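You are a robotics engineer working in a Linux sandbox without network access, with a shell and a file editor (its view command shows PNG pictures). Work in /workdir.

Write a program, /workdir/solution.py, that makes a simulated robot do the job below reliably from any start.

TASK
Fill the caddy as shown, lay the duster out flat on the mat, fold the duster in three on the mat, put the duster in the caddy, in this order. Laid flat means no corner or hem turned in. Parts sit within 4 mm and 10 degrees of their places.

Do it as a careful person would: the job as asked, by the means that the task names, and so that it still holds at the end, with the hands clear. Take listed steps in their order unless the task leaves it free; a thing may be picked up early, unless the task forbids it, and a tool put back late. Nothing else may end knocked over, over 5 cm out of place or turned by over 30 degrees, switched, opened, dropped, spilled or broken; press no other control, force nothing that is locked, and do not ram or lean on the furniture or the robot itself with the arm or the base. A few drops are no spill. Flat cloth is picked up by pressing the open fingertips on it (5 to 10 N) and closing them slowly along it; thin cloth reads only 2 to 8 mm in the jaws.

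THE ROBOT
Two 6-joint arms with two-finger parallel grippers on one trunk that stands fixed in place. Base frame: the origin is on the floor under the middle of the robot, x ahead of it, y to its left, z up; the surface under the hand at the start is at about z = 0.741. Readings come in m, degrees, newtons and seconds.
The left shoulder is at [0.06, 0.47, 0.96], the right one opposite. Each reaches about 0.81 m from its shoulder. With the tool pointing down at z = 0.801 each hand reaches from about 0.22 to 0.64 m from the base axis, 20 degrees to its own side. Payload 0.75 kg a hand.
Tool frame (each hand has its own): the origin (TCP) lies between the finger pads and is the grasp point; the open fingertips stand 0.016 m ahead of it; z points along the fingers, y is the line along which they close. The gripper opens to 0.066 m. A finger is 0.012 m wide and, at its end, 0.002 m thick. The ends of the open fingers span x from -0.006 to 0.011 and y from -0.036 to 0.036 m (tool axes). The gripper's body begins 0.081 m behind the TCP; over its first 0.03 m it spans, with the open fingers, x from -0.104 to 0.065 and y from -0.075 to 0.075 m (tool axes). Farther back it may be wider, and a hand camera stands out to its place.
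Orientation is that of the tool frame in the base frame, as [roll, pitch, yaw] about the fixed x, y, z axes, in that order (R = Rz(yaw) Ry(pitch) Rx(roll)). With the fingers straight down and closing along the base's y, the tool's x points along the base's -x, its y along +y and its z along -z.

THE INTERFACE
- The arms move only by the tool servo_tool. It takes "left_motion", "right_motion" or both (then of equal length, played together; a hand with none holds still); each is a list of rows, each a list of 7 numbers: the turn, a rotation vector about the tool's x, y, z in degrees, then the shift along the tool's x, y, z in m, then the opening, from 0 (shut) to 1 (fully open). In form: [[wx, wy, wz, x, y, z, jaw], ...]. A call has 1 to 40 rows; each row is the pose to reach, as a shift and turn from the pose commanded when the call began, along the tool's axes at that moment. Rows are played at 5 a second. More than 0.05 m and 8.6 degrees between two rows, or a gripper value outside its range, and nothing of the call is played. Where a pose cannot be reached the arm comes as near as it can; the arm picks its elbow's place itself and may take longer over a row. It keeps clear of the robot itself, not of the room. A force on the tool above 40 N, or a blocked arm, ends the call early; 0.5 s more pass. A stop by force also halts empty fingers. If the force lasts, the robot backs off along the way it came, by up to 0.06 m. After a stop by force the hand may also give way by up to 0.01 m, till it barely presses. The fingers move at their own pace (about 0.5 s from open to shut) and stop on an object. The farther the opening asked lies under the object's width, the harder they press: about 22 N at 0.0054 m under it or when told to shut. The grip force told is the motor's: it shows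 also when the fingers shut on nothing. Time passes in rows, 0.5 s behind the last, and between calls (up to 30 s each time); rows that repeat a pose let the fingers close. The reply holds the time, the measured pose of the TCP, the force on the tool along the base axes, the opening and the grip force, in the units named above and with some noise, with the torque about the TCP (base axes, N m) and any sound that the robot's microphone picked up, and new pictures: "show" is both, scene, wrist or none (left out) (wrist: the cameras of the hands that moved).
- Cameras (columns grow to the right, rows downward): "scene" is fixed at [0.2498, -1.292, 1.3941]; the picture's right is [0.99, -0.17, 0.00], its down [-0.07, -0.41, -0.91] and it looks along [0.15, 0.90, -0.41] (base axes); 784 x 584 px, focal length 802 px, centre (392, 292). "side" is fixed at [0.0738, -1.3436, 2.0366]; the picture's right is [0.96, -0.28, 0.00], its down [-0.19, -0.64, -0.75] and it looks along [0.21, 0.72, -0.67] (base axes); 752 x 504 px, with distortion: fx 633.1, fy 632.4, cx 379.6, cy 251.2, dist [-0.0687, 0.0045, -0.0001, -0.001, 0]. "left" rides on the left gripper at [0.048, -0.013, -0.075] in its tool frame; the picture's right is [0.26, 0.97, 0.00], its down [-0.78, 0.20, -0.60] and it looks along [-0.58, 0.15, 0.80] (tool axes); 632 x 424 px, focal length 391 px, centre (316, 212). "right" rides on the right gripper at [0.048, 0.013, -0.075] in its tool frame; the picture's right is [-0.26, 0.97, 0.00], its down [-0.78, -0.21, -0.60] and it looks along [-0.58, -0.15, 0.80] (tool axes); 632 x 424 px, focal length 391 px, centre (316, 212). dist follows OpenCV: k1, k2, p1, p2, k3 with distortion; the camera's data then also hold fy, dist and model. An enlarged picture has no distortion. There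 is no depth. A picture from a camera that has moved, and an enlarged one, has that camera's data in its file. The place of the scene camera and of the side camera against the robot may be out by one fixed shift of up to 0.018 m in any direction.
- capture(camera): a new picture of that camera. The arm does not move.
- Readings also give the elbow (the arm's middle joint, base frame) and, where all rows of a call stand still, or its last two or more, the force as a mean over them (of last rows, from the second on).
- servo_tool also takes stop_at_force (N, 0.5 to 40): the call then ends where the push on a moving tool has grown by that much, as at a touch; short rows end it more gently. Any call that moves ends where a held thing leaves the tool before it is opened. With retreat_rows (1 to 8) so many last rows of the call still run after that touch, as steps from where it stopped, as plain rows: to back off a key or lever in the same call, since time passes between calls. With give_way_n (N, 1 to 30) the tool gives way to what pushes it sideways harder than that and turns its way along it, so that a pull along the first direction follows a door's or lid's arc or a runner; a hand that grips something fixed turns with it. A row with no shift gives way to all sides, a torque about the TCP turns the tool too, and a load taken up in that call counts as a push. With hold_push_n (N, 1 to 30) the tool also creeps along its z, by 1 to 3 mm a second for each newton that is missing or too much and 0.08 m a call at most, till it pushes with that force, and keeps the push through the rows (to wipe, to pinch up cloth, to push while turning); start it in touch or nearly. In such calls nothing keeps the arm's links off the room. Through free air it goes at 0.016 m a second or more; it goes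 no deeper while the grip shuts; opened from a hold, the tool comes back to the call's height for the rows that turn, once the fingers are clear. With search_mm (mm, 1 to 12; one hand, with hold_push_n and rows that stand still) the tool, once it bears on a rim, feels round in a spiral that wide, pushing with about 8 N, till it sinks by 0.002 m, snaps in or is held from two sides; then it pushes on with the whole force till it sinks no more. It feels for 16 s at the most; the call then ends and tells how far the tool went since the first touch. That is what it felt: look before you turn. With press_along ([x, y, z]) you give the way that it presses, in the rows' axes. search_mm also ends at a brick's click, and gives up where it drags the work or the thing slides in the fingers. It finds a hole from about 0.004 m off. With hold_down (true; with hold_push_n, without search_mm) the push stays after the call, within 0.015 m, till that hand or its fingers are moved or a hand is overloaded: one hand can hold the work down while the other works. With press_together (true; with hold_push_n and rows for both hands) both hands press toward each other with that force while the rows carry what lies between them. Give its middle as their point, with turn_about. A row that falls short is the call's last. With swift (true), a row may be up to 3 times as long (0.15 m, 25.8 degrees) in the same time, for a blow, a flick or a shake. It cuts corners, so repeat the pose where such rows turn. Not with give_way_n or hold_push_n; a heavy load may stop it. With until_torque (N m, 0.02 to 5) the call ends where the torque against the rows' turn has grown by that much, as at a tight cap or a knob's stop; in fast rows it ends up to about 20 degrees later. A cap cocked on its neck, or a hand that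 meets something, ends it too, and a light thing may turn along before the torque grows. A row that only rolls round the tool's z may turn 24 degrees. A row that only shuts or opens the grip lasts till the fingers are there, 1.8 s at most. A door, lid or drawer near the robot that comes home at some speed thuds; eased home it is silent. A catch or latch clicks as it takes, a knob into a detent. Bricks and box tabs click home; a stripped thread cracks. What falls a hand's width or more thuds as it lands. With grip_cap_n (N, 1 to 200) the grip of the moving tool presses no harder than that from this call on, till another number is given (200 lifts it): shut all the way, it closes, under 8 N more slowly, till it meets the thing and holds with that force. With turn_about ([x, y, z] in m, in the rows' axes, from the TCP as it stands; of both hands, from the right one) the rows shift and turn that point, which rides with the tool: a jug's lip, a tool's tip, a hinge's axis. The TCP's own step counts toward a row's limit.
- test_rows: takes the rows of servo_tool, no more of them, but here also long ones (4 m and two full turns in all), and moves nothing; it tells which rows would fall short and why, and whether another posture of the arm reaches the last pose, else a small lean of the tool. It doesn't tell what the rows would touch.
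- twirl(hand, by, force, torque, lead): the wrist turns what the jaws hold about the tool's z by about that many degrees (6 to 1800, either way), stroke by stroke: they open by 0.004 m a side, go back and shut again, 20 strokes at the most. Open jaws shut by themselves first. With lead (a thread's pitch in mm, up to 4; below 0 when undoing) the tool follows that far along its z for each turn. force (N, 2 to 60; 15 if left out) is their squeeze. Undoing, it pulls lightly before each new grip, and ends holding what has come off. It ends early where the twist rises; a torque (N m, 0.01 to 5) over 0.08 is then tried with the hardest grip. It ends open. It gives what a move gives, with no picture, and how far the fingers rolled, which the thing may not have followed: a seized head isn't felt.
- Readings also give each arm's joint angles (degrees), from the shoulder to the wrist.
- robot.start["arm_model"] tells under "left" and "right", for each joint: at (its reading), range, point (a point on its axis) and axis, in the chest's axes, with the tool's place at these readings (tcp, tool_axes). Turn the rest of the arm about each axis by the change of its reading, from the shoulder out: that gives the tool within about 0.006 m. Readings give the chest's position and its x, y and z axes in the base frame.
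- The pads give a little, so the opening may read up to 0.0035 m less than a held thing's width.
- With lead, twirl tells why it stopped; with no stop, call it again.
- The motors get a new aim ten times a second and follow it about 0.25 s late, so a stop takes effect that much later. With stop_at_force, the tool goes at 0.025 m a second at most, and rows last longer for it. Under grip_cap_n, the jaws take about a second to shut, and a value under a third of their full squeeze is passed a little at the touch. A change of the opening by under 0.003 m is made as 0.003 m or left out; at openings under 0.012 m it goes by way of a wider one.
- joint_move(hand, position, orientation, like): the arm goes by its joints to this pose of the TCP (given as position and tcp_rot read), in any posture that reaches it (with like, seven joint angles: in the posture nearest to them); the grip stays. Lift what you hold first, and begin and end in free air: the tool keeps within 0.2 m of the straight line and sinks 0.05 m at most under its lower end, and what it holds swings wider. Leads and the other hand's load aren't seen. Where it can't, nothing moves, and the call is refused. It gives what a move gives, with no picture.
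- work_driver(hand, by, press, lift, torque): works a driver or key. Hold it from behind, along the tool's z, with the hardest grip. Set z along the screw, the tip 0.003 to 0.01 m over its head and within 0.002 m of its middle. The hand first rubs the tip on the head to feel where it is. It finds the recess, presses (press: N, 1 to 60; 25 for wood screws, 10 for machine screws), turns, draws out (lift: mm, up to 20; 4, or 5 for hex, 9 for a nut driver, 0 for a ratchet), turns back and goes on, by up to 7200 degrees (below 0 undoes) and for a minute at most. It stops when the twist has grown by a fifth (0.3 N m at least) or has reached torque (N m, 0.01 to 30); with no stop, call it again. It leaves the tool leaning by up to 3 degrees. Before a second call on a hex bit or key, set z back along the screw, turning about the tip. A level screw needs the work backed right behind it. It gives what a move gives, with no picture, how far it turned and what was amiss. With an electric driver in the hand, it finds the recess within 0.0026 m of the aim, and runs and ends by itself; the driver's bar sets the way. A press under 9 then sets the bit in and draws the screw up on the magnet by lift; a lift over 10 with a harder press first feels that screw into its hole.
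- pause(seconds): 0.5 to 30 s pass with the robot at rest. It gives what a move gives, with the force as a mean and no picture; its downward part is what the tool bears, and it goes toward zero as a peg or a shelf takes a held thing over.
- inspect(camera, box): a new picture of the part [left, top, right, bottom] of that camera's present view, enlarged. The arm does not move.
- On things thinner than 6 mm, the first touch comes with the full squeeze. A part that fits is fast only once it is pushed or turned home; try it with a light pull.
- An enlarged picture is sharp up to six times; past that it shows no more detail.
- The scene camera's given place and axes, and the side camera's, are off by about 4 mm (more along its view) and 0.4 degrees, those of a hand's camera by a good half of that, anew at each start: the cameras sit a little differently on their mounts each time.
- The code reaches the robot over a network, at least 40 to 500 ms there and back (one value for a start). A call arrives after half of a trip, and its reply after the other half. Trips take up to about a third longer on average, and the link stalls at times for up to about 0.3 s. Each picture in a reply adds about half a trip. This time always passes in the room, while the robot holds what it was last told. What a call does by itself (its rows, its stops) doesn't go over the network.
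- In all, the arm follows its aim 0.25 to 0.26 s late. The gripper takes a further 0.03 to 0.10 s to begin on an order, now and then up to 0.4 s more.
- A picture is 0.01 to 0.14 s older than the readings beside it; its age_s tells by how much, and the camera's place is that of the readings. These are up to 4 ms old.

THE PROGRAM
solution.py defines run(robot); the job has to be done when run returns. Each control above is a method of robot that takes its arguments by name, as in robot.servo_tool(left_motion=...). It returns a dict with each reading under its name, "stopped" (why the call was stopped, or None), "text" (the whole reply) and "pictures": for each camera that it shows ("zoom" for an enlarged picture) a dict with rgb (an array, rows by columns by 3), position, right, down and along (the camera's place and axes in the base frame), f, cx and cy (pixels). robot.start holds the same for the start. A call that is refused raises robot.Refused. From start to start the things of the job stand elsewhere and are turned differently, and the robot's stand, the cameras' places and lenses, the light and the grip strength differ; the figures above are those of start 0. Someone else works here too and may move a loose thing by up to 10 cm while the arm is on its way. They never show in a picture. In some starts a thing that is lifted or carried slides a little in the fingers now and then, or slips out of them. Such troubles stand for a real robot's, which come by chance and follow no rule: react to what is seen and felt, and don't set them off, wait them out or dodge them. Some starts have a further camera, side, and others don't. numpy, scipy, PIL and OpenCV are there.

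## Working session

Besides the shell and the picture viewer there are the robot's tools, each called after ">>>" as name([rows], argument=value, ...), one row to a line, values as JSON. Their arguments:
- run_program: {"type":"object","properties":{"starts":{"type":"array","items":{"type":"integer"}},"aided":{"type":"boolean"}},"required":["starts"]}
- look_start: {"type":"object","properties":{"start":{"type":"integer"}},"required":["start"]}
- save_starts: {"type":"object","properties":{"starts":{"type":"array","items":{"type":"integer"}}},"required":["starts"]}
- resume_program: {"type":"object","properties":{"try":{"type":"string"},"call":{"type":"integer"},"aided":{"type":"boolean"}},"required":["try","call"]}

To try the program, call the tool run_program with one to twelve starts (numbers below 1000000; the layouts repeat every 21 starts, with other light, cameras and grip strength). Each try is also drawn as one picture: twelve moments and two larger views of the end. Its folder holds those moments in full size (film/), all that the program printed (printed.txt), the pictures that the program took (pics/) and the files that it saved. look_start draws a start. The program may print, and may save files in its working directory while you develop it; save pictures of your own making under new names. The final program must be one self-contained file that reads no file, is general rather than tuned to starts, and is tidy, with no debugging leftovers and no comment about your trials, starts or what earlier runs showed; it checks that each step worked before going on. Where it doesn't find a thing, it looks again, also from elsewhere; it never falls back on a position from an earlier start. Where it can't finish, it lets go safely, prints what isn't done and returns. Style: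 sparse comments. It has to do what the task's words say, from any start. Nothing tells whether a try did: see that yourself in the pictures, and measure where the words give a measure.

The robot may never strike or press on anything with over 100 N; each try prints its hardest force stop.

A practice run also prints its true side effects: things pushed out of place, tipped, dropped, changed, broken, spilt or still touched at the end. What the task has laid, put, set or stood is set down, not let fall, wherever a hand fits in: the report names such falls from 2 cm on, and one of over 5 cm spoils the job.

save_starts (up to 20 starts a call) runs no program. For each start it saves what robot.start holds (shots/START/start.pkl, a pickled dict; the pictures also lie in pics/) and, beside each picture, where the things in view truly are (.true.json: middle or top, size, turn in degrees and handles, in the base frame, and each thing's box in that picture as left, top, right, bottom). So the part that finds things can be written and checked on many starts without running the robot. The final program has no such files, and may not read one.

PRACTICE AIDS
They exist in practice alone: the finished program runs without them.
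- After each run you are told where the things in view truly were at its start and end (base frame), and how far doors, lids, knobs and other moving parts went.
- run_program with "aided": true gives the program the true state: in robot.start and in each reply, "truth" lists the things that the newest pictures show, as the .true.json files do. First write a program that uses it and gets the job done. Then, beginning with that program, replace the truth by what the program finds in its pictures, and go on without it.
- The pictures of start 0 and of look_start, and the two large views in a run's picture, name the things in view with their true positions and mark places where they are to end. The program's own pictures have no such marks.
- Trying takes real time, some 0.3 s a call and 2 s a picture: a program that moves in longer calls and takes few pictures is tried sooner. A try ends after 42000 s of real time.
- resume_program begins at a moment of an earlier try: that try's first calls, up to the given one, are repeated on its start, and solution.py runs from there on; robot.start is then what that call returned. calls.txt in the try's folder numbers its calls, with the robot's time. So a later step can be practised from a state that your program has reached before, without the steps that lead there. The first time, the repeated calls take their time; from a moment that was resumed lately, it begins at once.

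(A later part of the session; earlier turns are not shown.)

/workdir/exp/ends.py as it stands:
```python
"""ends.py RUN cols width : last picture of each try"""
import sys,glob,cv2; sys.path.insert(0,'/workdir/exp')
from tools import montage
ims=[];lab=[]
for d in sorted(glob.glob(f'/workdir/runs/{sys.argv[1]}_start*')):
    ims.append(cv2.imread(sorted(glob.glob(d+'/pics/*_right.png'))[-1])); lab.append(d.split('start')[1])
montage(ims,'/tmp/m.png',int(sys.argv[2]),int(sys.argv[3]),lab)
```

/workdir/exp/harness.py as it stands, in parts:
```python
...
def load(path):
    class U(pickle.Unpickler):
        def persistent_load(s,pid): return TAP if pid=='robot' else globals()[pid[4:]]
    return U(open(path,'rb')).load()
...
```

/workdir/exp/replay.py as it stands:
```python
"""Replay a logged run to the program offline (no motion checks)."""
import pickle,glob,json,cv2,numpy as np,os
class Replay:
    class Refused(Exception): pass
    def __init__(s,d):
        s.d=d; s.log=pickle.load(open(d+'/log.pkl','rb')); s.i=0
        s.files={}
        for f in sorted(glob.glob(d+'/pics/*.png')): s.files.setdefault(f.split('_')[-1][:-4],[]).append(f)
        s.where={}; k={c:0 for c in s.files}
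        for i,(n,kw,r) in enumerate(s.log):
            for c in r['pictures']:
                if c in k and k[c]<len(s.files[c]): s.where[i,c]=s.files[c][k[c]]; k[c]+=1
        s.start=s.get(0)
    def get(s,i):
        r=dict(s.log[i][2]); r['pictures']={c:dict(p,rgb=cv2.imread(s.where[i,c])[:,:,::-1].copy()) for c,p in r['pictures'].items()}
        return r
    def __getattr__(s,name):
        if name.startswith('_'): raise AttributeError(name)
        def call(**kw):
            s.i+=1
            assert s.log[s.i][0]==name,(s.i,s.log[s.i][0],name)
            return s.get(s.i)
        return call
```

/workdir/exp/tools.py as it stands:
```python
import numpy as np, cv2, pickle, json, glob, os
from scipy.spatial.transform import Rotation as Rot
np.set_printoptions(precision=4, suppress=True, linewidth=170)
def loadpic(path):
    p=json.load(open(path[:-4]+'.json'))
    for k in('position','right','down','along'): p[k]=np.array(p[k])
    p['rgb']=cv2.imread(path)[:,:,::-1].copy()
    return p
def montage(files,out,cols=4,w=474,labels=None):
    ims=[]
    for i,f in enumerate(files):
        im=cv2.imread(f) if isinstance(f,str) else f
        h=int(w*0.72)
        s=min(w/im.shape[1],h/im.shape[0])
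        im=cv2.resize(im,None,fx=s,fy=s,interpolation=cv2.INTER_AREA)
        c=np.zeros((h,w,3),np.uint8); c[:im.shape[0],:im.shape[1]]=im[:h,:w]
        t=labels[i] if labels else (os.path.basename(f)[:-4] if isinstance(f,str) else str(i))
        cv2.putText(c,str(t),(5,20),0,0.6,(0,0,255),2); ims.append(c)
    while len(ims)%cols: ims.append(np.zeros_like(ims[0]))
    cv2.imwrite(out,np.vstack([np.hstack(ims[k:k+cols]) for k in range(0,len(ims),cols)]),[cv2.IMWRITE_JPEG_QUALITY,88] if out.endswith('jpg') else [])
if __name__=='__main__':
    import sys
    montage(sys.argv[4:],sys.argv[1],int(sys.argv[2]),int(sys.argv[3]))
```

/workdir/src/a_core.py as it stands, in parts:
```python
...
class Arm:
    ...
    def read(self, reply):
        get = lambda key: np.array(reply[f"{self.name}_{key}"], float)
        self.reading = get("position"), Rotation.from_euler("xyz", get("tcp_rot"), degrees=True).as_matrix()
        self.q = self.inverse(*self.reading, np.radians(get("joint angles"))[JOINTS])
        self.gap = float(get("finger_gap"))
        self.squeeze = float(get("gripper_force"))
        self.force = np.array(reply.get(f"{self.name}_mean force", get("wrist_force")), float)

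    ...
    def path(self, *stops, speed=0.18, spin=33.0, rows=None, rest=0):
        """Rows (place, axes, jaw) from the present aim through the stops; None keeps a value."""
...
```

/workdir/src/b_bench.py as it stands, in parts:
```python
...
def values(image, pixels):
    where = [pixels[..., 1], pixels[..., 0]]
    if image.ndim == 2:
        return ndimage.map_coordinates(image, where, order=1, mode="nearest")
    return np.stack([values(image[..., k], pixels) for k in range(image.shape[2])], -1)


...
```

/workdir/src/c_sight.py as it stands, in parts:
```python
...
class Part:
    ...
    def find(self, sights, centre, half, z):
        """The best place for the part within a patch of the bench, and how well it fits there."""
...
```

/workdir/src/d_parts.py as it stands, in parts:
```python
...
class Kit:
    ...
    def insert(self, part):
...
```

```bash
cd /workdir && python exp/ends.py 032 3 600 && ls runs/032_start210 runs/032_start210/film && cat exp/harness.py && cat exp/parts1.py
```

```text
runs/032_start210:
calls.txt
film
film.png
pics
printed.txt
solution.py

runs/032_start210/film:
00_0s.png
01_27s.png
02_51s.png
03_77s.png
04_102s.png
05_127s.png
06_153s.png
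07_188s.png
08_235s.png
09_294s.png
10_364s.png
11_454s.png
import re, pickle, time, os, sys, traceback
np.set_printoptions(precision=4, suppress=True, linewidth=170)
class Tap:
    def __init__(s, robot):
        s._r=robot; s.start=robot.start; s.Refused=robot.Refused; s.log=[]; s.t0=time.time(); s.last=robot.start; s.truth=robot.start.get('truth',[]); s.time=robot.start.get('time',0)
        s.log.append(('start',{},s.strip(robot.start)))
    def strip(s,r):
        e={k:v for k,v in r.items() if k!='pictures'}
        e['pictures']={c:{a:b for a,b in p.items() if a!='rgb'} for c,p in r.get('pictures',{}).items()}; e['wall']=time.time()-s.t0
        return e
    def __getattr__(s,name):
        f=getattr(s._r,name)
        def call(**kw):
            r=f(**kw); s.log.append((name,kw,s.strip(r))); s.truth=r.get('truth',s.truth)
            if 'time' in r: s.last=r; s.time=r['time']
            if r.get('stopped'): say('STOPPED',r['stopped'][:150])
            return r
        return call
    @property
    def n(s): return len(s.log)-1
TAP=None
START=int((os.getcwd().split('start')[-1] or '0').split('_')[0]) if 'start' in os.getcwd() else 0
def truth(name,key=None):
    for t in TAP.truth:
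        if t['name']==name and (key is None or key in t): return t
def say(*a):
    with open('notes.txt','a') as f: print(f'[{TAP.n} t={TAP.time:.0f}]',re.sub(r'\s+',' ',re.sub(r'np\.(float|int)(64|32)|array','',' '.join(map(str,a)))).replace('( ','(').replace('[ ','['),file=f)
def show(arm,t=''):
    p,R=arm.pose; a,A=arm.aim
    say(t,arm.name,'p',p,'err',((p-a)*1e3).round(1),np.degrees(turn_of(R@A.T)).round(1),'F',arm.force.round(1),'gap',arm.gap,arm.squeeze)
def dump(obj,name):
    import io
    class P(pickle.Pickler):
        def persistent_id(s,o):
            if o is TAP: return 'robot'
            if isinstance(o,type) and o.__module__==__name__: return 'cls:'+o.__name__
            return None
        def reducer_override(s,o):
            if type(o).__module__==__name__ and not isinstance(o,type) and hasattr(o,'__dict__') and not callable(o):
                return (object.__new__,(type(o),),o.__dict__)
            return NotImplemented
    with open(f'ck_{name}_{TAP.n}.pkl','wb') as f: P(f).dump(obj)
    say('checkpoint',name)
def load(path):
    class U(pickle.Unpickler):
        def persistent_load(s,pid): return TAP if pid=='robot' else globals()[pid[4:]]
    return U(open(path,'rb')).load()
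def run(robot):
    global TAP
    TAP=Tap(robot)
    try: main(TAP)
    except Exception: say('CRASH',traceback.format_exc()[-900:]); print('crash')
    finally:
        say('end'); pickle.dump(TAP.log,open('log.pkl','wb'))
TRUE_NAMES={'oil bottle':'small oil bottle','dark stick':'dark filler stick','pale stick':'pale filler stick','cork block':'cork rubbing block','beeswax tin':'beeswax tin'}
def true_error(part,place,mat):
    t=truth(TRUE_NAMES[part.name]); m=[x for x in TAP.start.get('truth',[]) if x['name']=='mat']
    if t is None or place is None or not m: return ''
    return 'TRUE',((place[:2]-t['centre'][:2]-mat[:2]+m[0]['top'][:2])*1e3).round(),'z',round((place[2]-t['foot_top_z'][0])*1e3),t['foot_top_z'][0],'tilt',t['tilt'],'' if part.round else round(wrap(place[3]-t['yaw'],180),1)
def closeup(rig,p,t='',half=0.06):
    if 'scene' not in rig.robot.start['pictures']: rig.robot.start['pictures']['scene']=rig.robot.capture(camera='scene')['pictures']['scene']
    v=rig.view('scene',rig.robot.start['pictures']['scene']); uv=v.project(p); r=half*v.f[0]/norm(p-v.c)*np.array([1.33,1])
    lim=np.array(v.rgb.shape[1::-1])-1; lo,hi=np.clip(uv-r,0,lim-20),np.clip(uv+r,20,lim)
    try: rig.robot.inspect(camera='scene',box=[int(x) for x in np.r_[lo,hi]])
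    except Exception as e: say('nozoom',e)
    duster(t)
def duster(t=''):
    d=truth('duster')
    if d: say(t,'duster',d['own_corners'],d['lies_open'],d['top_z'])
FAULTS={}
def fault(rig,arm,t):
    f=FAULTS.get(t)
    if f and f(rig,arm): del FAULTS[t]; say('FAULT',t)
def plain(robot):
    rig, kit, D = Rig(robot), None, None
    try:
        kit = Kit(rig, *survey_bench(rig))
        dump((rig, kit), 'survey')  #D
        for part in PARTS:
            kit.fit_in(part)
        dump((rig, kit), 'filled')  #D
        D = Duster(rig, kit)
        D.finish()
        print("done")
    except Failed as failure:
        steps = ["fill the caddy", "lay the duster flat", "fold the duster", "put the duster in the caddy"]
        done = {"loose": 1, "flat": 2}.get(D.stage, 3) if D else 0
        print(f"{failure}; not done: {', '.join(steps[done:])}")
        say('FAILED', failure)  #D
        if kit:
            with suppress(Failed):
                (D or kit).release()
    with suppress(Failed):
        rig.play({arm: arm.path(park(arm)[:2]) for arm in rig.arms})
```

View /tmp/m.png

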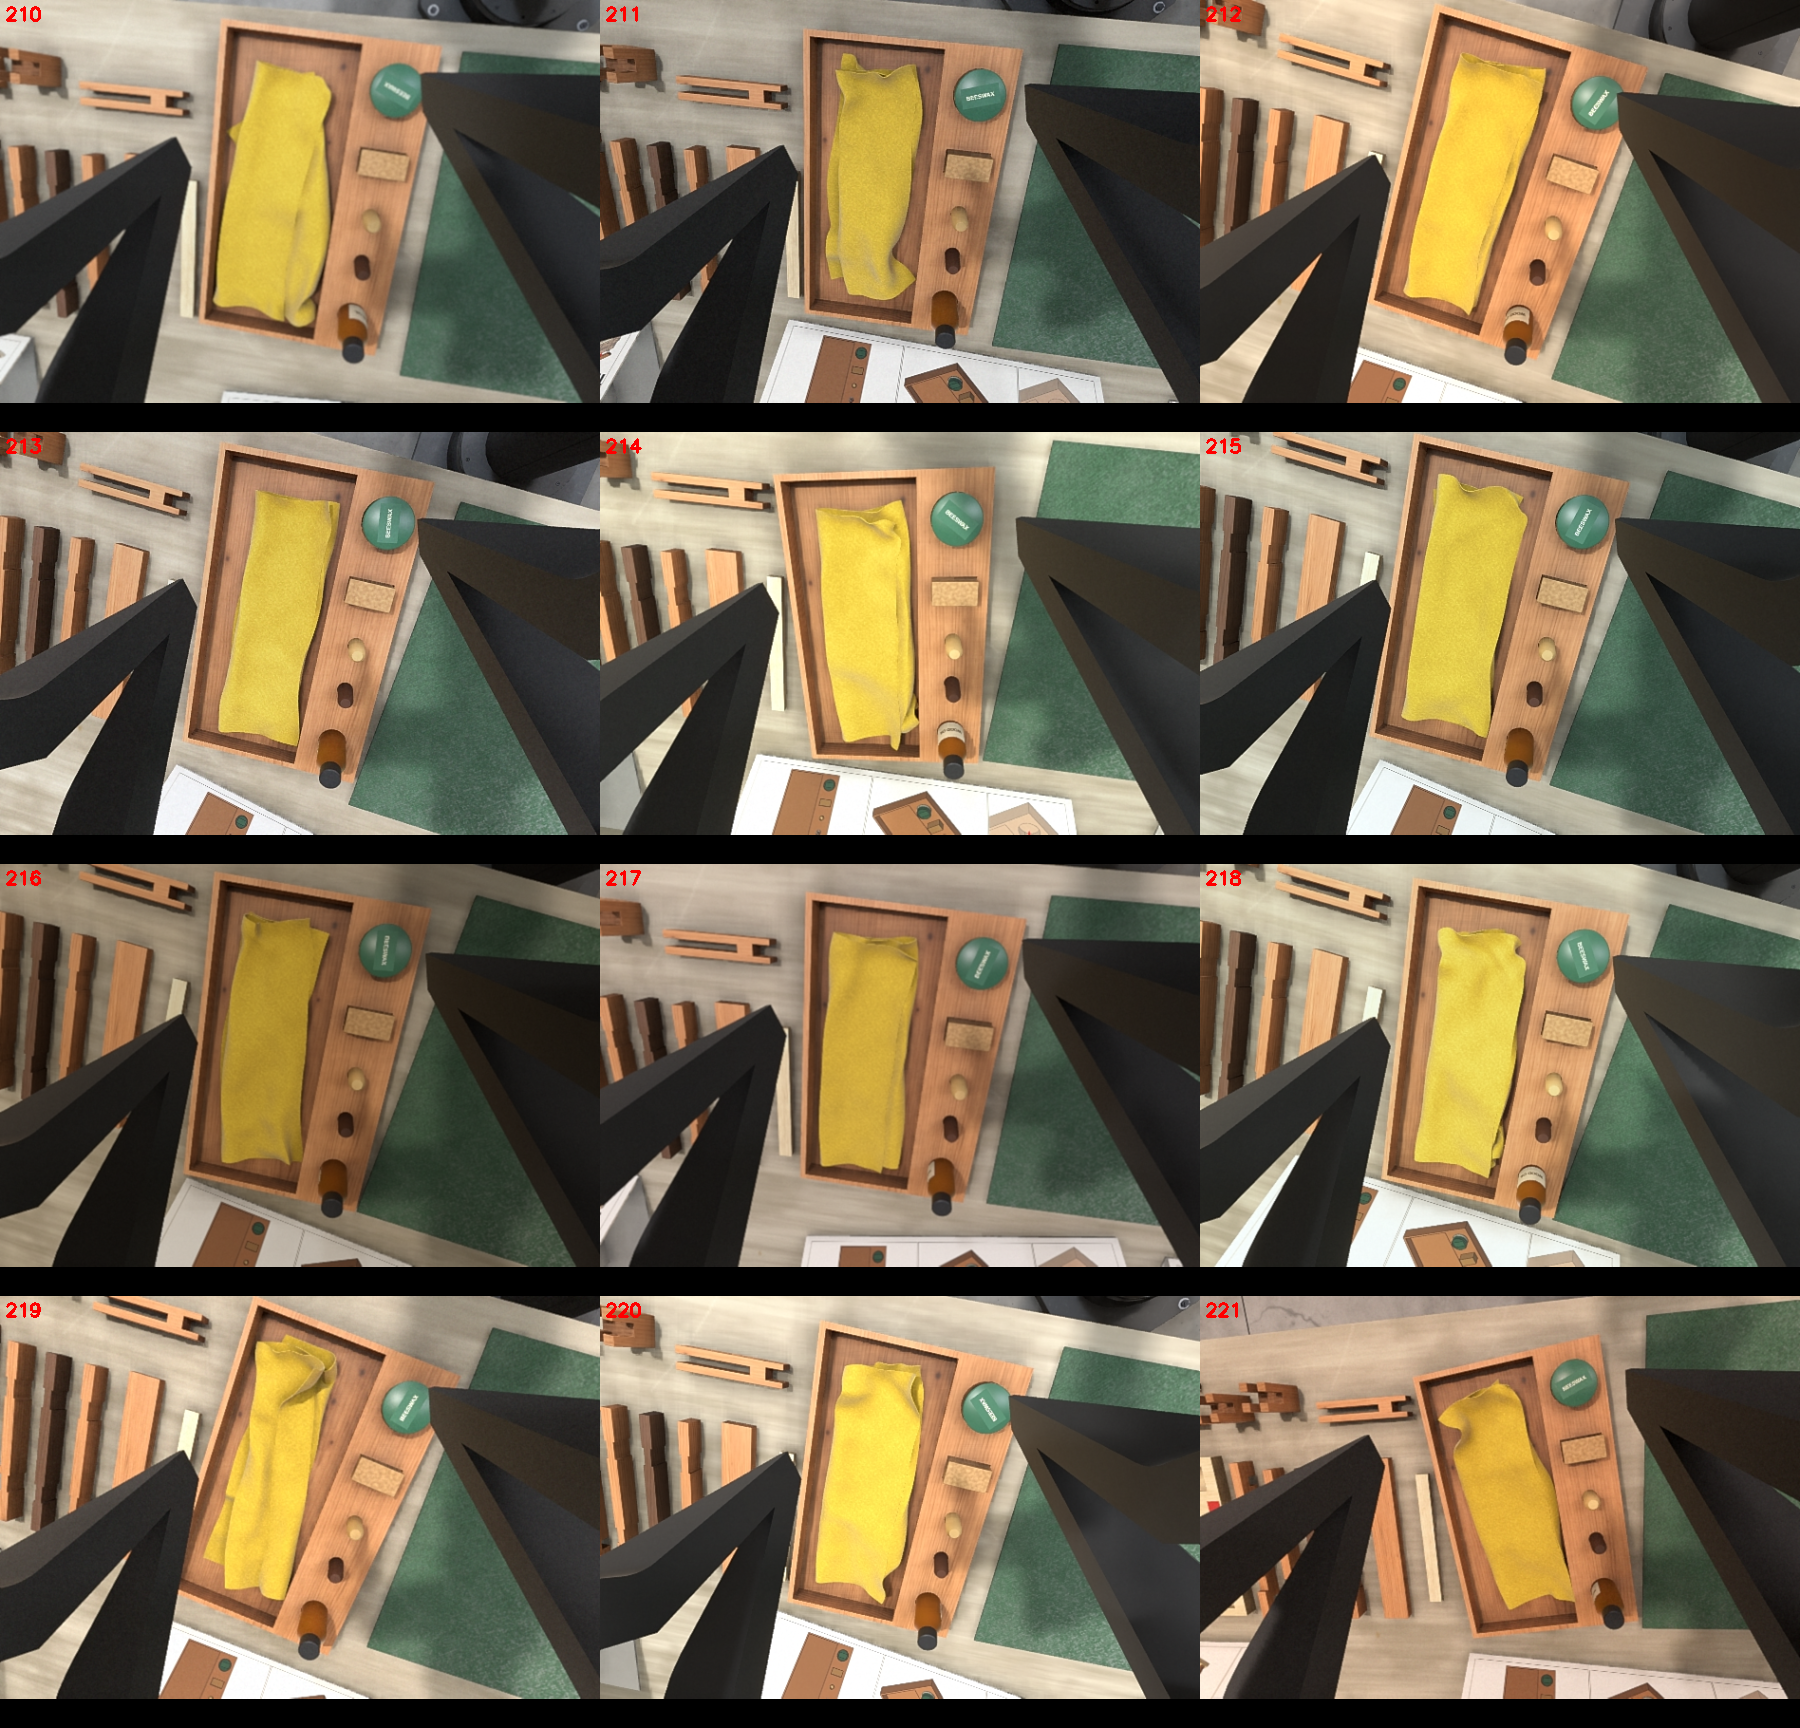

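```bash
cd /workdir && cat exp/t_stow.py; echo ------; cat exp/t_pinch.py; echo ------; grep -h -A14 "checkpoint folded" runs/031_start169/notes.txt | cut -c1-260; cat runs/032_start210/calls.txt | tail -30 | cut -c1-200
```

```text
import glob,re,numpy as np,ast,sys,os
np.set_printoptions(linewidth=200,suppress=True)
C=lambda l:np.array(ast.literal_eval(re.search(r'\[\[.*\]\]',l)[0]))*1e3
def st(c): return 'rot%+.1f farx%.0f fary%+.0f neary%+.0f nearx%.0f'%(np.degrees(np.arctan2(-(c[3,0]-c[2,0]),c[3,1]-c[2,1])),c[2:,0].mean(),c[2:,1].mean(),c[:2,1].mean(),c[:2,0].mean())
P=[]
for d in sorted(glob.glob(f'runs/{sys.argv[1]}_start*')):
    L=open(d+'/notes.txt').read().split('\n'); out=[re.search(r"\{.*\}",''.join(l for l in L if 'gauge' in l))[0].replace("'",'').replace(' ','')]; idx={}
    for i,l in enumerate(L):
        if 'checkpoint flat' in l: out.append('flat '+L[i-1].split()[-2]+' '+st(C(L[i-1]))[:8])
        if 'checkpoint folded' in l: out.append('folded '+st(C(L[i-1]))+' c2y%.0f'%C(L[i-1])[2,1])
        if '] end [' in l: out.append('end'+l.split('end')[1])
        if 'hung duster' in l: c=C(l); out.append('hung z %s'%c[:,2].astype(int))
        if 'MISHAP' in l or 'SHORT' in l or 'CRASH' in l: out.append(l[:90])
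        for t in('before','pressed','shut','raised','hung','above','down','end'):
            if f'] {t} duster' in l: idx[t]=l[1:].split()[0]
    g=[l.split('pinch')[1] for l in L if ' pinch ' in l][-1]
    print(d[5:].replace('_start','_'),' | '.join(out),g); P.append((d[5:].replace('_start','_'),idx))
import json; json.dump(P,open('/tmp/idx.json','w'))
------
import sys,re,ast; sys.path.insert(0,'/workdir/exp')
from rv import *
rows=[]
for d in sorted(glob.glob('runs/0*_start*')):
    if int(d[5:8])<int(sys.argv[1]) or not glob.glob(d+'/ck_survey*'): continue
    try:
        log=pickle.load(open(d+'/log.pkl','rb')); rig,kit=M.load(glob.glob(d+'/ck_survey*')[0])[:2]
    except Exception as e: print(d,e); continue
    corners=[]; dus=None
    for l in open(d+'/notes.txt'):
        n=int(l[1:l.find(' ')]); t=l[l.find(']')+2:].strip()
        m=re.match(r'duster (\[\[.*\]\]) ([\d.]+)',t)
        if m: dus=np.array(ast.literal_eval(m[1])); op=float(m[2]); k=0
        m=re.match(r'corner \[(\S+) (\S+) ?\] (\S+) \w+ \[(\S+) (\S+) ?\] (\S+)',t)
        if m: corners.append((np.array([float(m[1]),float(m[2])])+[float(m[4])/1e3,float(m[5])/1e3],float(m[6])))
        if t.startswith('pinch') and corners:
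            gaps=[float(g) for g in re.findall(r'\(([\d.e-]+),',t)]; k+=1
            j=n
            while not any(kw[-1][6]==0 and kw[0][6]>0.2 for kw in log[j][1].values() if isinstance(kw,list) and isinstance(kw[0],list)): j-=1
            arms=[a for a in rig.arms if a.name+'_motion' in log[j][1]]
            for a,g,(tip,inw) in zip(arms,gaps,corners[-len(arms):]):
                out=[]
                for jj in (j-1,j):
                    a.read(log[jj][2]); p,R=a.pose; y=R[:,1]*np.sign(R[:2,1]@M.heading(inw)); tp=p+R@M.TIP
                    out.append((np.degrees(np.arcsin(y[2])),a.force[2],(tp[2]-0.0053*abs(R[2,0])-0.743)*1e3,(tp[:2]-tip)@M.planar(inw)*1e3,M.posture(R)))
                c=dus[np.linalg.norm(dus[:,:2]-tip,axis=1).argmin()]
                if op<0.7 and k>0 and not 0.5<op<0.52: continue
                rows.append((a.name[0],d[5:].replace('start',''),n,k,'+' if g>0.0005 else '0',round((c[2]-.743)*1e3),round((tip[0]-kit.mat[0]+.1847)*1e3),round(M.wrap(out[0][4][0]-a.facing(tip))),round(M.norm(out[0][4][1])),round(out[0][0],1),round(out[1][0],1),round(out[0][1]),round(out[0][2],1),round(out[1][2],1),*out[0][3].round().astype(int).tolist(),*out[1][3].round().astype(int).tolist()))
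            corners=[]
pickle.dump(rows,open('/tmp/pinch.pkl','wb'))
print('arm run call try ok cz edge face lean roll(inner high) roll2 F z z2 along aside along2 aside2')
for r in sorted(rows,key=lambda r:(r[0],abs(r[7])>50,r[4],r[9])):
    if r[0]=='l' and abs(r[7])>40 and r[3]==1: print(*r)
for a in 'lr':
  for big in (0,1):
    q=[r for r in rows if r[0]==a and (abs(r[7])>40)==big and r[3]==1]
    if q: print(a,big,len(q),sum(r[4]=='0' for r in q),'roll',np.mean([r[9] for r in q]).round(1),np.std([r[9] for r in q]).round(1))
------
[320 t=465] checkpoint folded
[320 t=465] view left 1.9
[320 t=465] view right 1.6
[323 t=469] see 0.355 1.0 [0.3029 0.1007] 18 16 [([0.452, -0.145]), ([0.528, 0.155]), ([0.451, 0.136]), ([0.54 , -0.139])]
[323 t=469]  duster [[0.463, 0.143, 0.752], [0.446, -0.111, 0.756], [0.533, -0.145, 0.744], [0.541, 0.135, 0.745]] 0.37 0.761
[323 t=469] view right 4.1
[325 t=473] caddy 0.59 [0.4117 -0.3802 0.77 -0.5 ] [0.4125 -0.3807 0.77 -0.4 ]
[327 t=477] end [0.4975 -0.147 ] [-0. 1.] 0.0013932281309150698
[333 t=487] pinch [(0.0026, 33.6)]
[334 t=488] carried [(0.0026, ([16., 11., -3.]))]
[335 t=488] raised duster [[0.466, 0.143, 0.752], [0.465, -0.066, 0.829], [0.519, -0.091, 0.829], [0.541, 0.135, 0.745]] 0.31 0.83
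[336 t=492] carried [(0.0026, ([-0., 0., -7.]))]
[337 t=500] carried [(0.0026, ([-15., -1., -5.]))]
[338 t=500] above duster [[0.585, -0.374, 0.797], [0.582, -0.376, 1.069], [0.57, -0.444, 1.075], [0.562, -0.436, 0.8]] 0.07 1.075
[339 t=507] carried [(0.0026, ([2., -1., 4.]))]
303 392.8 s servo_tool
304 394.8 s servo_tool
305 397.5 s servo_tool
306 398.6 s servo_tool
307 400.4 s servo_tool
308 401.7 s servo_tool
309 402.9 s servo_tool
310 406.6 s servo_tool
311 407.0 s capture
312 407.2 s capture
313 410.2 s servo_tool
314 410.4 s capture
315 414.0 s servo_tool
316 414.1 s capture
317 416.0 s servo_tool
318 416.9 s servo_tool
319 417.9 s servo_tool
320 418.8 s servo_tool
321 421.4 s servo_tool
322 423.2 s servo_tool
323 424.2 s servo_tool
324 427.7 s servo_tool
325 436.1 s servo_tool
326 442.6 s servo_tool
327 443.6 s servo_tool
328 445.5 s servo_tool
329 446.7 s servo_tool
330 451.4 s servo_tool
331 451.5 s capture
332 454.0 s servo_tool
```

```bash
cd /workdir && cat > exp/t_miss.py <<'EOF'
import sys,re,ast; sys.path.insert(0,'/workdir/exp')
from rv import *
C=lambda l:np.array(ast.literal_eval(re.search(r'\[\[.*\]\]',l)[0]))*1e3
rows=[]
for d in sorted(glob.glob('runs/0*_start*')):
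    r=int(d[5:8])
    if r<int(sys.argv[1]) or r in (33,34) or not os.path.exists(d+'/notes.txt'): continue
    L=open(d+'/notes.txt').read().split('\n')
    for i,l in enumerate(L):
        m=re.match(r'\[(\d+) t=\d+\] end \[(\S+) (\S+) ?\] \[(\S+) (\S+) ?\]',l)
        if not m: continue
        try:
            end=np.array([float(m[2])*1e3+float(m[4]),float(m[3])*1e3+float(m[5])])
            pre=[C(x) for x in L[:i] if ']  duster' in x][-1]
            pin=next(x for x in L[i:] if '] pinch' in x); g,s=map(float,re.search(r'\(([\d.e-]+), ([\d.]+)',pin).groups())
            up=next((C(x) for x in L[i:] if 'raised duster' in x),None)
            ab=next((C(x) for x in L[i:] if 'above duster' in x),None)
            fin=[x for x in L[i:] if ' duster [[' in x][-1]
            log=pickle.load(open(d+'/log.pkl','rb'))
            mat=[x for x in log[0][2].get('truth',[]) if x['name']=='mat']
            rig,kit=M.load(sorted(glob.glob(d+'/ck_folded*'))[-1])[:2]
            n=int(pin[1:pin.find(' ')]); j=n
            while not any(kw[-1][6]==0 and kw[0][6]>0.2 for kw in log[j][1].values() if isinstance(kw,list) and isinstance(kw[0],list)): j-=1
            a=rig.right; out=[]
            for jj in (j-1,j):
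                a.read(log[jj][2]); p,R=a.pose; y=R[:,1]*np.sign(R[1,1]); tp=p+R@M.TIP
                out.append((np.degrees(np.arcsin(y[2])),a.force[2],(tp[2]-0.743)*1e3,tp[1]*1e3-end[1]))
            off=(kit.mat[:2]-mat[0]['top'][:2])*1e3
            k=np.argsort(pre[:,1])[:2]; k=k[np.argsort(pre[k,2])]
            bot,top=pre[k[0]],pre[k[1]]
            print(d[5:].replace('start',''),'gap %.1f sq %2.0f'%(g*1e3,s),'raisedz',None if up is None else (up[k,2]-743).astype(int),'abovez',None if ab is None else ab[k,2].astype(int),'bot-end %+.0f top-end %+.0f'%(bot[1]+off[1]-end[1],top[1]+off[1]-end[1]),'botx %+.0f'%(bot[0]+off[0]-end[0]),'roll %.1f %.1f F %.0f %.0f z %.1f %.1f y %.0f %.0f'%(out[0][0],out[1][0],out[0][1],out[1][1],out[0][2],out[1][2],out[0][3],out[1][3]),'open',fin.split()[-2])
        except Exception as e: print(d,'ERR',repr(e)[:80])
EOF
python exp/t_miss.py 14 2>&1 | grep -v ERR | sort -k3,3n | cut -c1-200; cat exp/rv.py
```

```text
"""Recorded views with the run's calibration."""
import sys,glob,pickle,importlib.util,numpy as np,cv2,os
sys.path.insert(0,'/workdir/exp'); from replay import Replay; from tools import montage
spec=importlib.util.spec_from_file_location('solution','/workdir/solution.py'); M=importlib.util.module_from_spec(spec); sys.modules['solution']=M; spec.loader.exec_module(M)
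M.say=lambda *a:None
class T: start={}; truth=[]
M.TAP=T
class RV:
    def __init__(s,run):
        s.d='/workdir/runs/'+run.replace('_','_start'); s.R=Replay(s.d); o=M.load(glob.glob(s.d+'/ck_survey*')[0]); s.rig,s.kit=o[:2]
        s.gauge=np.r_[s.kit.mat[:2]-[t for l in s.R.log[:19] for t in l[2].get('truth',[]) if t['name']=='mat' and 'top' in t][0]['top'][:2],0] if 'truth' in s.R.log[0][2] else np.zeros(3)
    def shots(s,cam=None): return [k[0] for k in s.R.where if k[0]>18 and (cam is None or k[1]==cam)]
    def view(s,i):
        j=i
        while 'left_position' not in s.R.log[j][2]: j-=1
        for a in s.rig.arms: a.read(s.R.log[j][2])
        (c,p),=s.R.get(i)['pictures'].items()
        return s.rig.view(s.R.log[i][1]['camera'],p)
    def sight(s,i): return M.Sight(s.view(i))
    def truth(s,i,name,key=None):
        for j in range(i,-1,-1):
            for t in s.R.log[j][2].get('truth',[]):
                if t['name']==name and (key is None or key in t): return t
def bgr(v): return np.ascontiguousarray(np.clip(v.rgb,0,255).astype(np.uint8)[:,:,::-1])
def dots(im,v,P,c=(0,0,255),r=1):
    for u in v.project(P): cv2.circle(im,tuple(np.clip(u*8,-1e5,1e5).round().astype(int)),r*8,c,-1,cv2.LINE_AA,3)
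```

```bash
cd /workdir && cat src/a_core.py src/b_bench.py src/c_sight.py src/d_parts.py src/e_cloth.py exp/harness.py exp/parts1.py exp/e15.py > dbg.py && sed -i "s#'/workdir/solution.py'#'/workdir/dbg.py'#" exp/rv.py && python exp/t_miss.py 14 > /tmp/miss.txt 2>&1; grep -c ERR /tmp/miss.txt; grep -v ERR /tmp/miss.txt | sort -k3,3n | cut -c1-200
```

```text
0
022_148 gap 1.7 sq 32 raisedz [77 72] abovez [1055  833] bot-end -4 top-end +32 botx +31 roll 4.3 4.3 F 15 12 z 1.4 1.0 y 19 34 open 0.31
031_180 gap 1.9 sq 23 raisedz [ 1 75] abovez [ 955 1060] bot-end -2 top-end +14 botx +37 roll 4.7 3.1 F 18 5 z 4.0 3.1 y 19 13 open 0.41
031_182 gap 2.0 sq 26 raisedz [ 1 69] abovez [ 936 1059] bot-end +3 top-end +16 botx +46 roll 4.5 4.5 F 17 10 z 2.6 2.4 y 18 32 open 0.4
019_108 gap 2.1 sq 34 raisedz [54 64] abovez [1036 1056] bot-end +4 top-end +25 botx +40 roll 4.8 4.8 F 15 13 z 2.3 1.8 y 20 33 open 0.35
020_127 gap 2.1 sq 19 raisedz [ 3 72] abovez [ 983 1061] bot-end +4 top-end +19 botx +46 roll 4.8 4.2 F 17 15 z 1.3 0.6 y 21 30 open 0.43
020_132 gap 2.1 sq 32 raisedz [49 73] abovez [1029 1065] bot-end -2 top-end +19 botx +34 roll 4.6 4.5 F 14 13 z 1.9 1.6 y 20 31 open 0.39
022_142 gap 2.1 sq 33 raisedz [71 77] abovez [1039 1064] bot-end +1 top-end +21 botx +34 roll 4.5 4.4 F 18 12 z 2.5 2.0 y 20 31 open 0.34
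022_149 gap 2.2 sq 33 raisedz [39 74] abovez [1029 1072] bot-end +2 top-end +12 botx +37 roll 4.8 4.5 F 17 13 z 3.2 2.5 y 19 31 open 0.36
022_150 gap 2.2 sq 25 raisedz [23 84] abovez [1002 1078] bot-end +4 top-end +16 botx +45 roll 4.4 4.5 F 17 13 z 2.4 2.0 y 18 31 open 0.36
031_187 gap 2.2 sq 27 raisedz [54 59] abovez [1045 1063] bot-end +2 top-end +12 botx +36 roll 4.6 4.5 F 17 14 z 3.5 2.9 y 18 32 open 0.38
031_173 gap 2.3 sq 33 raisedz [71 75] abovez [1053 1072] bot-end +9 top-end +20 botx +54 roll 4.4 4.6 F 18 14 z 3.1 2.6 y 19 34 open 0.37
022_141 gap 2.4 sq 33 raisedz [63 64] abovez [1056 1068] bot-end +1 top-end +10 botx +36 roll 4.3 4.6 F 19 12 z 1.4 1.5 y 17 32 open 0.36
022_143 gap 2.4 sq 24 raisedz [64 88] abovez [ 990 1053] bot-end -2 top-end +17 botx +19 roll 4.4 4.6 F 17 10 z 3.1 2.7 y 19 34 open 0.39
031_172 gap 2.4 sq 33 raisedz [66 82] abovez [ 995 1068] bot-end +3 top-end +15 botx +48 roll 4.2 4.5 F 18 15 z 3.7 3.6 y 17 33 open 0.36
031_176 gap 2.4 sq 33 raisedz [79 82] abovez [1052 1065] bot-end -2 top-end +27 botx +42 roll 4.7 4.7 F 17 9 z 3.7 3.4 y 21 36 open 0.37
019_103 gap 2.5 sq 21 raisedz [62 61] abovez [1041 1045] bot-end -3 top-end +40 botx +32 roll 4.5 4.5 F 17 12 z 2.1 1.9 y 19 35 open 0.37
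019_109 gap 2.5 sq 20 raisedz [57 76] abovez [1040 1069] bot-end +0 top-end +20 botx +37 roll 4.4 4.6 F 17 11 z 3.0 2.6 y 20 34 open 0.35
020_128 gap 2.5 sq 33 raisedz [69 70] abovez [1050 1062] bot-end -2 top-end +25 botx +35 roll 4.6 3.6 F 19 3 z 2.5 1.4 y 20 15 open 0.38
031_168 gap 2.5 sq 33 raisedz [52 86] abovez [1020 1072] bot-end +2 top-end +29 botx +37 roll 4.4 4.7 F 18 1 z 2.2 1.5 y 20 30 open 0.33
019_106 gap 2.6 sq 33 raisedz [60 66] abovez [1048 1059] bot-end -1 top-end +18 botx +28 roll 4.4 4.3 F 18 12 z 1.6 1.3 y 18 33 open 0.38
019_111 gap 2.6 sq 27 raisedz [81 86] abovez [1060 1077] bot-end -1 top-end +25 botx +36 roll 4.3 4.5 F 19 14 z 1.9 1.0 y 18 34 open 0.36
020_129 gap 2.6 sq 32 raisedz [65 83] abovez [1053 1079] bot-end +2 top-end +13 botx +43 roll 4.9 4.9 F 14 10 z 2.8 2.3 y 20 34 open 0.38
022_144 gap 2.6 sq 28 raisedz [68 66] abovez [1051 1060] bot-end -1 top-end +9 botx +28 roll 4.5 4.5 F 18 13 z 3.5 3.3 y 19 35 open 0.37
031_169 gap 2.6 sq 34 raisedz [86 86] abovez [1075 1069] bot-end -2 top-end +32 botx +37 roll 4.6 4.4 F 14 12 z 2.1 1.5 y 19 33 open 0.37
022_145 gap 2.7 sq 26 raisedz [62 75] abovez [1024 1069] bot-end -0 top-end +23 botx +40 roll 4.6 4.4 F 18 12 z 2.8 2.0 y 18 32 open 0.39
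031_175 gap 2.7 sq 29 raisedz [71 75] abovez [1050 1065] bot-end +6 top-end +14 botx +46 roll 4.8 4.5 F 18 13 z 2.6 2.1 y 21 31 open 0.37
031_179 gap 2.7 sq 29 raisedz [68 66] abovez [1057 1063] bot-end +7 top-end +20 botx +46 roll 4.5 4.4 F 19 13 z 2.8 2.4 y 18 32 open 0.35
031_186 gap 2.7 sq 14 raisedz [63 95] abovez [1049 1083] bot-end -1 top-end +17 botx +18 roll 4.6 4.5 F 19 14 z 2.7 2.9 y 19 33 open 0.36
019_104 gap 3.0 sq  5 raisedz [68 76] abovez [1048 1059] bot-end -1 top-end +31 botx +26 roll 4.6 4.7 F 17 14 z 2.0 1.4 y 18 35 open 0.37
019_100 gap 3.4 sq 28 raisedz [62 65] abovez [1046 1065] bot-end -2 top-end +31 botx +33 roll 4.8 4.7 F 16 13 z 2.3 1.6 y 20 34 open 0.35
019_105 gap 3.4 sq  3 raisedz [66 67] abovez [1054 1064] bot-end -2 top-end +21 botx +28 roll 4.7 4.8 F 18 14 z 3.4 2.7 y 20 33 open 0.38
031_185 gap 3.4 sq 32 raisedz [62 71] abovez [1041 1058] bot-end -2 top-end +29 botx +26 roll 4.6 4.5 F 17 2 z 3.8 2.8 y 18 29 open 0.38
```

```bash
cd /workdir && grep -l "load(" exp/e*.py | xargs tail -n +1 | cut -c1-220 | head -120; ls runs/031_start180 runs/031_start182 runs/020_start127 runs/022_start150 runs/022_start148 | grep ck_; cat exp/ed.py; cat final.py
```

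```text
==> exp/e18.py <==
def resumed(robot,path):
    o=load(path); rig=o[0]; rig.robot=robot
    return o
def main(robot):
    rig,kit,D=resumed(robot,'/workdir/runs/022_start145/ck_flat_279.pkl')
    arm=rig.left
    real=rig.play
    def play(paths,push=None,touch=False):
        p=paths.get(arm)
        if push and p and p[-1][2]==0 and p[0][2]>0.2:
            rig.look('left')
            for k in range(len(p)-1):
                r=real({a:q[k:k+1] for a,q in paths.items()},push=push); rig.look('left'); show(arm,'step'); duster()
            return r
        return real(paths,push,touch)
    rig.play=play
    c=Corner(np.array([0.3225,0.1522]),heading(-50),False)
    D.take_corners({arm:c}); rig.look('left')

==> exp/e19.py <==
def main(robot):
    import glob
    rig,kit=load(glob.glob(f'/workdir/runs/022_start{START}/ck_filled*')[0]); rig.robot=robot
    D=Duster(rig,kit)
    for _ in range(6):
        try: D.step()
        except Mishap as e: say('MISHAP',e); D.release()
        closeup(rig,at(D.middle,0.745),'view',0.16)
        if D.stage=='folded': break

==> exp/e20.py <==
def main(robot):
    import glob
    rig,kit=load(glob.glob(f'/workdir/runs/022_start{START}/ck_filled*')[0]); rig.robot=robot
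    for a in rig.arms: a.read(robot.start); a.resync(); a.jaw=a.gap/OPENING
    D=Duster(rig,kit); D.spreads=1; D.patch=D.middle,WIDE
    for _ in range(4):
        try: D.step()
        except Mishap as e: say('MISHAP',e); D.release()
        closeup(rig,at(D.middle,0.745),'view',0.16)
        if D.stage=='folded': break
ck_flat_100.pkl
ck_folded_115.pkl
ck_survey_18.pkl
ck_filled_271.pkl
ck_flat_307.pkl
ck_folded_330.pkl
ck_survey_18.pkl
ck_filled_259.pkl
ck_flat_294.pkl
ck_folded_310.pkl
ck_survey_18.pkl
ck_filled_341.pkl
ck_flat_379.pkl
ck_folded_397.pkl
ck_survey_18.pkl
ck_filled_258.pkl
ck_flat_286.pkl
ck_folded_311.pkl
ck_survey_18.pkl
def edit(path, pairs):
    s=open(path).read()
    for a,b in pairs:
        assert s.count(a)==1,(path,a,s.count(a))
        s=s.replace(a,b)
    open(path,'w').write(s)
import re
s='\n\n'.join(open(f'src/{n}.py').read().strip('\n')+'\n' for n in 'a_core b_bench c_sight d_parts e_cloth f_run'.split())
s=''.join(l for l in s.splitlines(True) if not l.rstrip().endswith('#D'))
open('solution.py','w').write(s)
```

```bash
cd /workdir && for r in 031_start180 031_start182 020_start127 022_start148; do echo == $r; grep -A14 "checkpoint folded" runs/$r/notes.txt | cut -c1-200; done; cat exp/pics.py
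```

```text
== 031_start180
[397 t=567] checkpoint folded
[397 t=567] view left 1.2
[397 t=567] view right 2.0
[400 t=571] see 0.35 1.0 [0.2989 0.1017] 11 18 [([0.44 , -0.148]), ([0.529, -0.154]), ([0.526, 0.142]), ([0.445, 0.136])]
[400 t=571]  duster [[0.45, 0.122, 0.753], [0.442, -0.146, 0.763], [0.528, -0.162, 0.744], [0.546, 0.118, 0.745]] 0.36 0.763
[400 t=571] view right 3.0
[402 t=575] caddy 0.61 [0.497 -0.4241 0.77 2.6 ] [0.497 -0.4241 0.77 2.6 ]
[404 t=579] end [0.4839 -0.1532] [0.1 2.6] 0.0032825841009515347
[407 t=584] STOPPED stopped in row 5 (right hand): the force on the tool passed its limit at 40 N (the readings are from after the stop); the commanded pose is now the me
[409 t=586] pinch [(0.0019, 22.6)]
[410 t=588] carried [(0.0019, ([-0., -1., -6.]))]
[411 t=588] raised duster [[0.458, 0.106, 0.767], [0.448, -0.113, 0.818], [0.528, -0.167, 0.744], [0.546, 0.111, 0.745]] 0.33 0.818
[412 t=591] carried [(0.0019, ([12., 12., 9.]))]
[413 t=599] carried [(0.0019, ([-20., -0., -7.]))]
[414 t=599] above duster [[0.675, -0.418, 0.796], [0.644, -0.426, 1.06], [0.636, -0.514, 0.955], [0.643, -0.416, 0.752]] 0.12 1.064
== 031_start182
[311 t=414] checkpoint folded
[311 t=414] view left 2.0
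[311 t=414] view right 1.7
[314 t=418] see 0.344 1.0 [0.2988 0.1014] 14 15 [([0.456, -0.137]), ([0.542, -0.129]), ([0.521, 0.165]), ([0.443, 0.149])]
[314 t=418]  duster [[0.44, 0.145, 0.754], [0.459, -0.111, 0.755], [0.548, -0.124, 0.744], [0.528, 0.156, 0.744]] 0.37 0.762
[314 t=418] view right 4.1
[316 t=421] caddy 0.61 [0.4676 -0.3084 0.77 5.4 ] [0.4676 -0.3084 0.77 5.5 ]
[318 t=425] end [0.5032 -0.1301] [-0. 0.8] 0.0030044350753447215
[325 t=435] pinch [(0.002, 26.4)]
[326 t=436] carried [(0.002, ([-3., -2., -6.]))]
[327 t=436] raised duster [[0.441, 0.137, 0.759], [0.462, -0.066, 0.812], [0.547, -0.122, 0.744], [0.528, 0.156, 0.744]] 0.34 0.819
[328 t=439] carried [(0.002, ([-1., -1., -8.]))]
[329 t=446] carried [(0.002, ([-21., -4., -8.]))]
[330 t=446] above duster [[0.669, -0.29, 0.801], [0.616, -0.291, 1.059], [0.66, -0.381, 0.936], [0.605, -0.284, 0.753]] 0.13 1.067
[331 t=453] carried [(0.002, ([4., 0., 5.]))]
== 020_start127
[115 t=194] checkpoint folded
[115 t=194] view left 2.0
[115 t=194] view right 2.0
[118 t=197] see 0.36 1.0 [0.3026 0.1055] [([0.446, -0.15 ]), ([0.54 , -0.144]), ([0.523, 0.146]), ([0.456, 0.15 ])]
[118 t=197]  duster [[0.448, 0.144, 0.757], [0.445, -0.126, 0.759], [0.54, -0.141, 0.745], [0.53, 0.138, 0.746]] 0.39 0.761
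[118 t=197] view right 4.1
[120 t=200] caddy 0.79 [0.4287 -0.369 0.77 -1.1 ] [0.4277 -0.3688 0.77 -1. ]
[122 t=204] end [0.4956 -0.1478] [-0. 0.2] 0.005116122285594216
[128 t=212] pinch [(0.0021, 18.9)]
[129 t=213] carried [(0.0021, ([5., 4., -5.]))]
[130 t=213] raised duster [[0.448, 0.142, 0.757], [0.449, -0.084, 0.815], [0.539, -0.133, 0.746], [0.531, 0.138, 0.745]] 0.36 0.815
[131 t=217] carried [(0.0021, ([5., 6., -1.]))]
[132 t=224] carried [(0.0021, ([-16., -0., -6.]))]
[133 t=224] above duster [[0.622, -0.348, 0.792], [0.589, -0.362, 1.061], [0.61, -0.468, 0.983], [0.562, -0.362, 0.753]] 0.12 1.061
[134 t=231] carried [(0.0021, ([4., -0., 6.]))]
== 022_start148
[330 t=412] checkpoint folded
[330 t=412] view left 2.0
[330 t=412] view right 2.0
[333 t=416] see 0.31 1.0 [0.3031 0.0998] [([0.51 , -0.157]), ([0.543, 0.143]), ([0.454, 0.14 ]), ([0.436, -0.12 ])]
[333 t=416]  duster [[0.449, 0.145, 0.75], [0.455, -0.114, 0.757], [0.512, -0.15, 0.751], [0.531, 0.127, 0.743]] 0.33 0.77
[333 t=416] view right 4.1
[335 t=419] caddy 0.63 [0.424 -0.3799 0.77 0.5 ] [0.4235 -0.3799 0.77 0.4 ]
[337 t=422] end [0.4827 -0.1518] [0.1 2.3] -0.00032309472443146285
[342 t=430] pinch [(0.0017, 31.7)]
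[343 t=431] carried [(0.0017, ([4., 3., -5.]))]
[344 t=431] raised duster [[0.449, 0.144, 0.75], [0.459, -0.084, 0.815], [0.507, -0.104, 0.82], [0.531, 0.127, 0.743]] 0.29 0.82
[345 t=434] carried [(0.0017, ([5., 5., 0.]))]
[346 t=442] carried [(0.0014, ([-16., -2., -7.]))]
[347 t=442] above duster [[0.478, -0.376, 0.754], [0.638, -0.431, 0.833], [0.584, -0.448, 1.055], [0.636, -0.427, 0.789]] 0.13 1.063
[348 t=448] carried [(0.0014, ([2., 0., 4.]))]
"""pics.py out cols width crop(l,t,r,b|-) run:callidx[:cam] ..."""
import sys; sys.path.insert(0,'/workdir/exp')
from replay import *; from tools import montage
R={}; ims=[]; lab=[]
for a in sys.argv[5:]:
    run,idx=a.split(':'); r=R.get(run) or R.setdefault(run,Replay('runs/'+run.replace('_','_start')))
    for i in idx.split(','):
        f=[v for k,v in r.where.items() if k[0]==int(i)][0]; im=cv2.imread(f)
        if sys.argv[4]!='-': l,t,rr,b=map(int,sys.argv[4].split(',')); im=im[t:b,l:rr]
        ims.append(im); lab.append(f'{run}:{i}')
montage(ims,sys.argv[1],int(sys.argv[2]),int(sys.argv[3]),lab)
```

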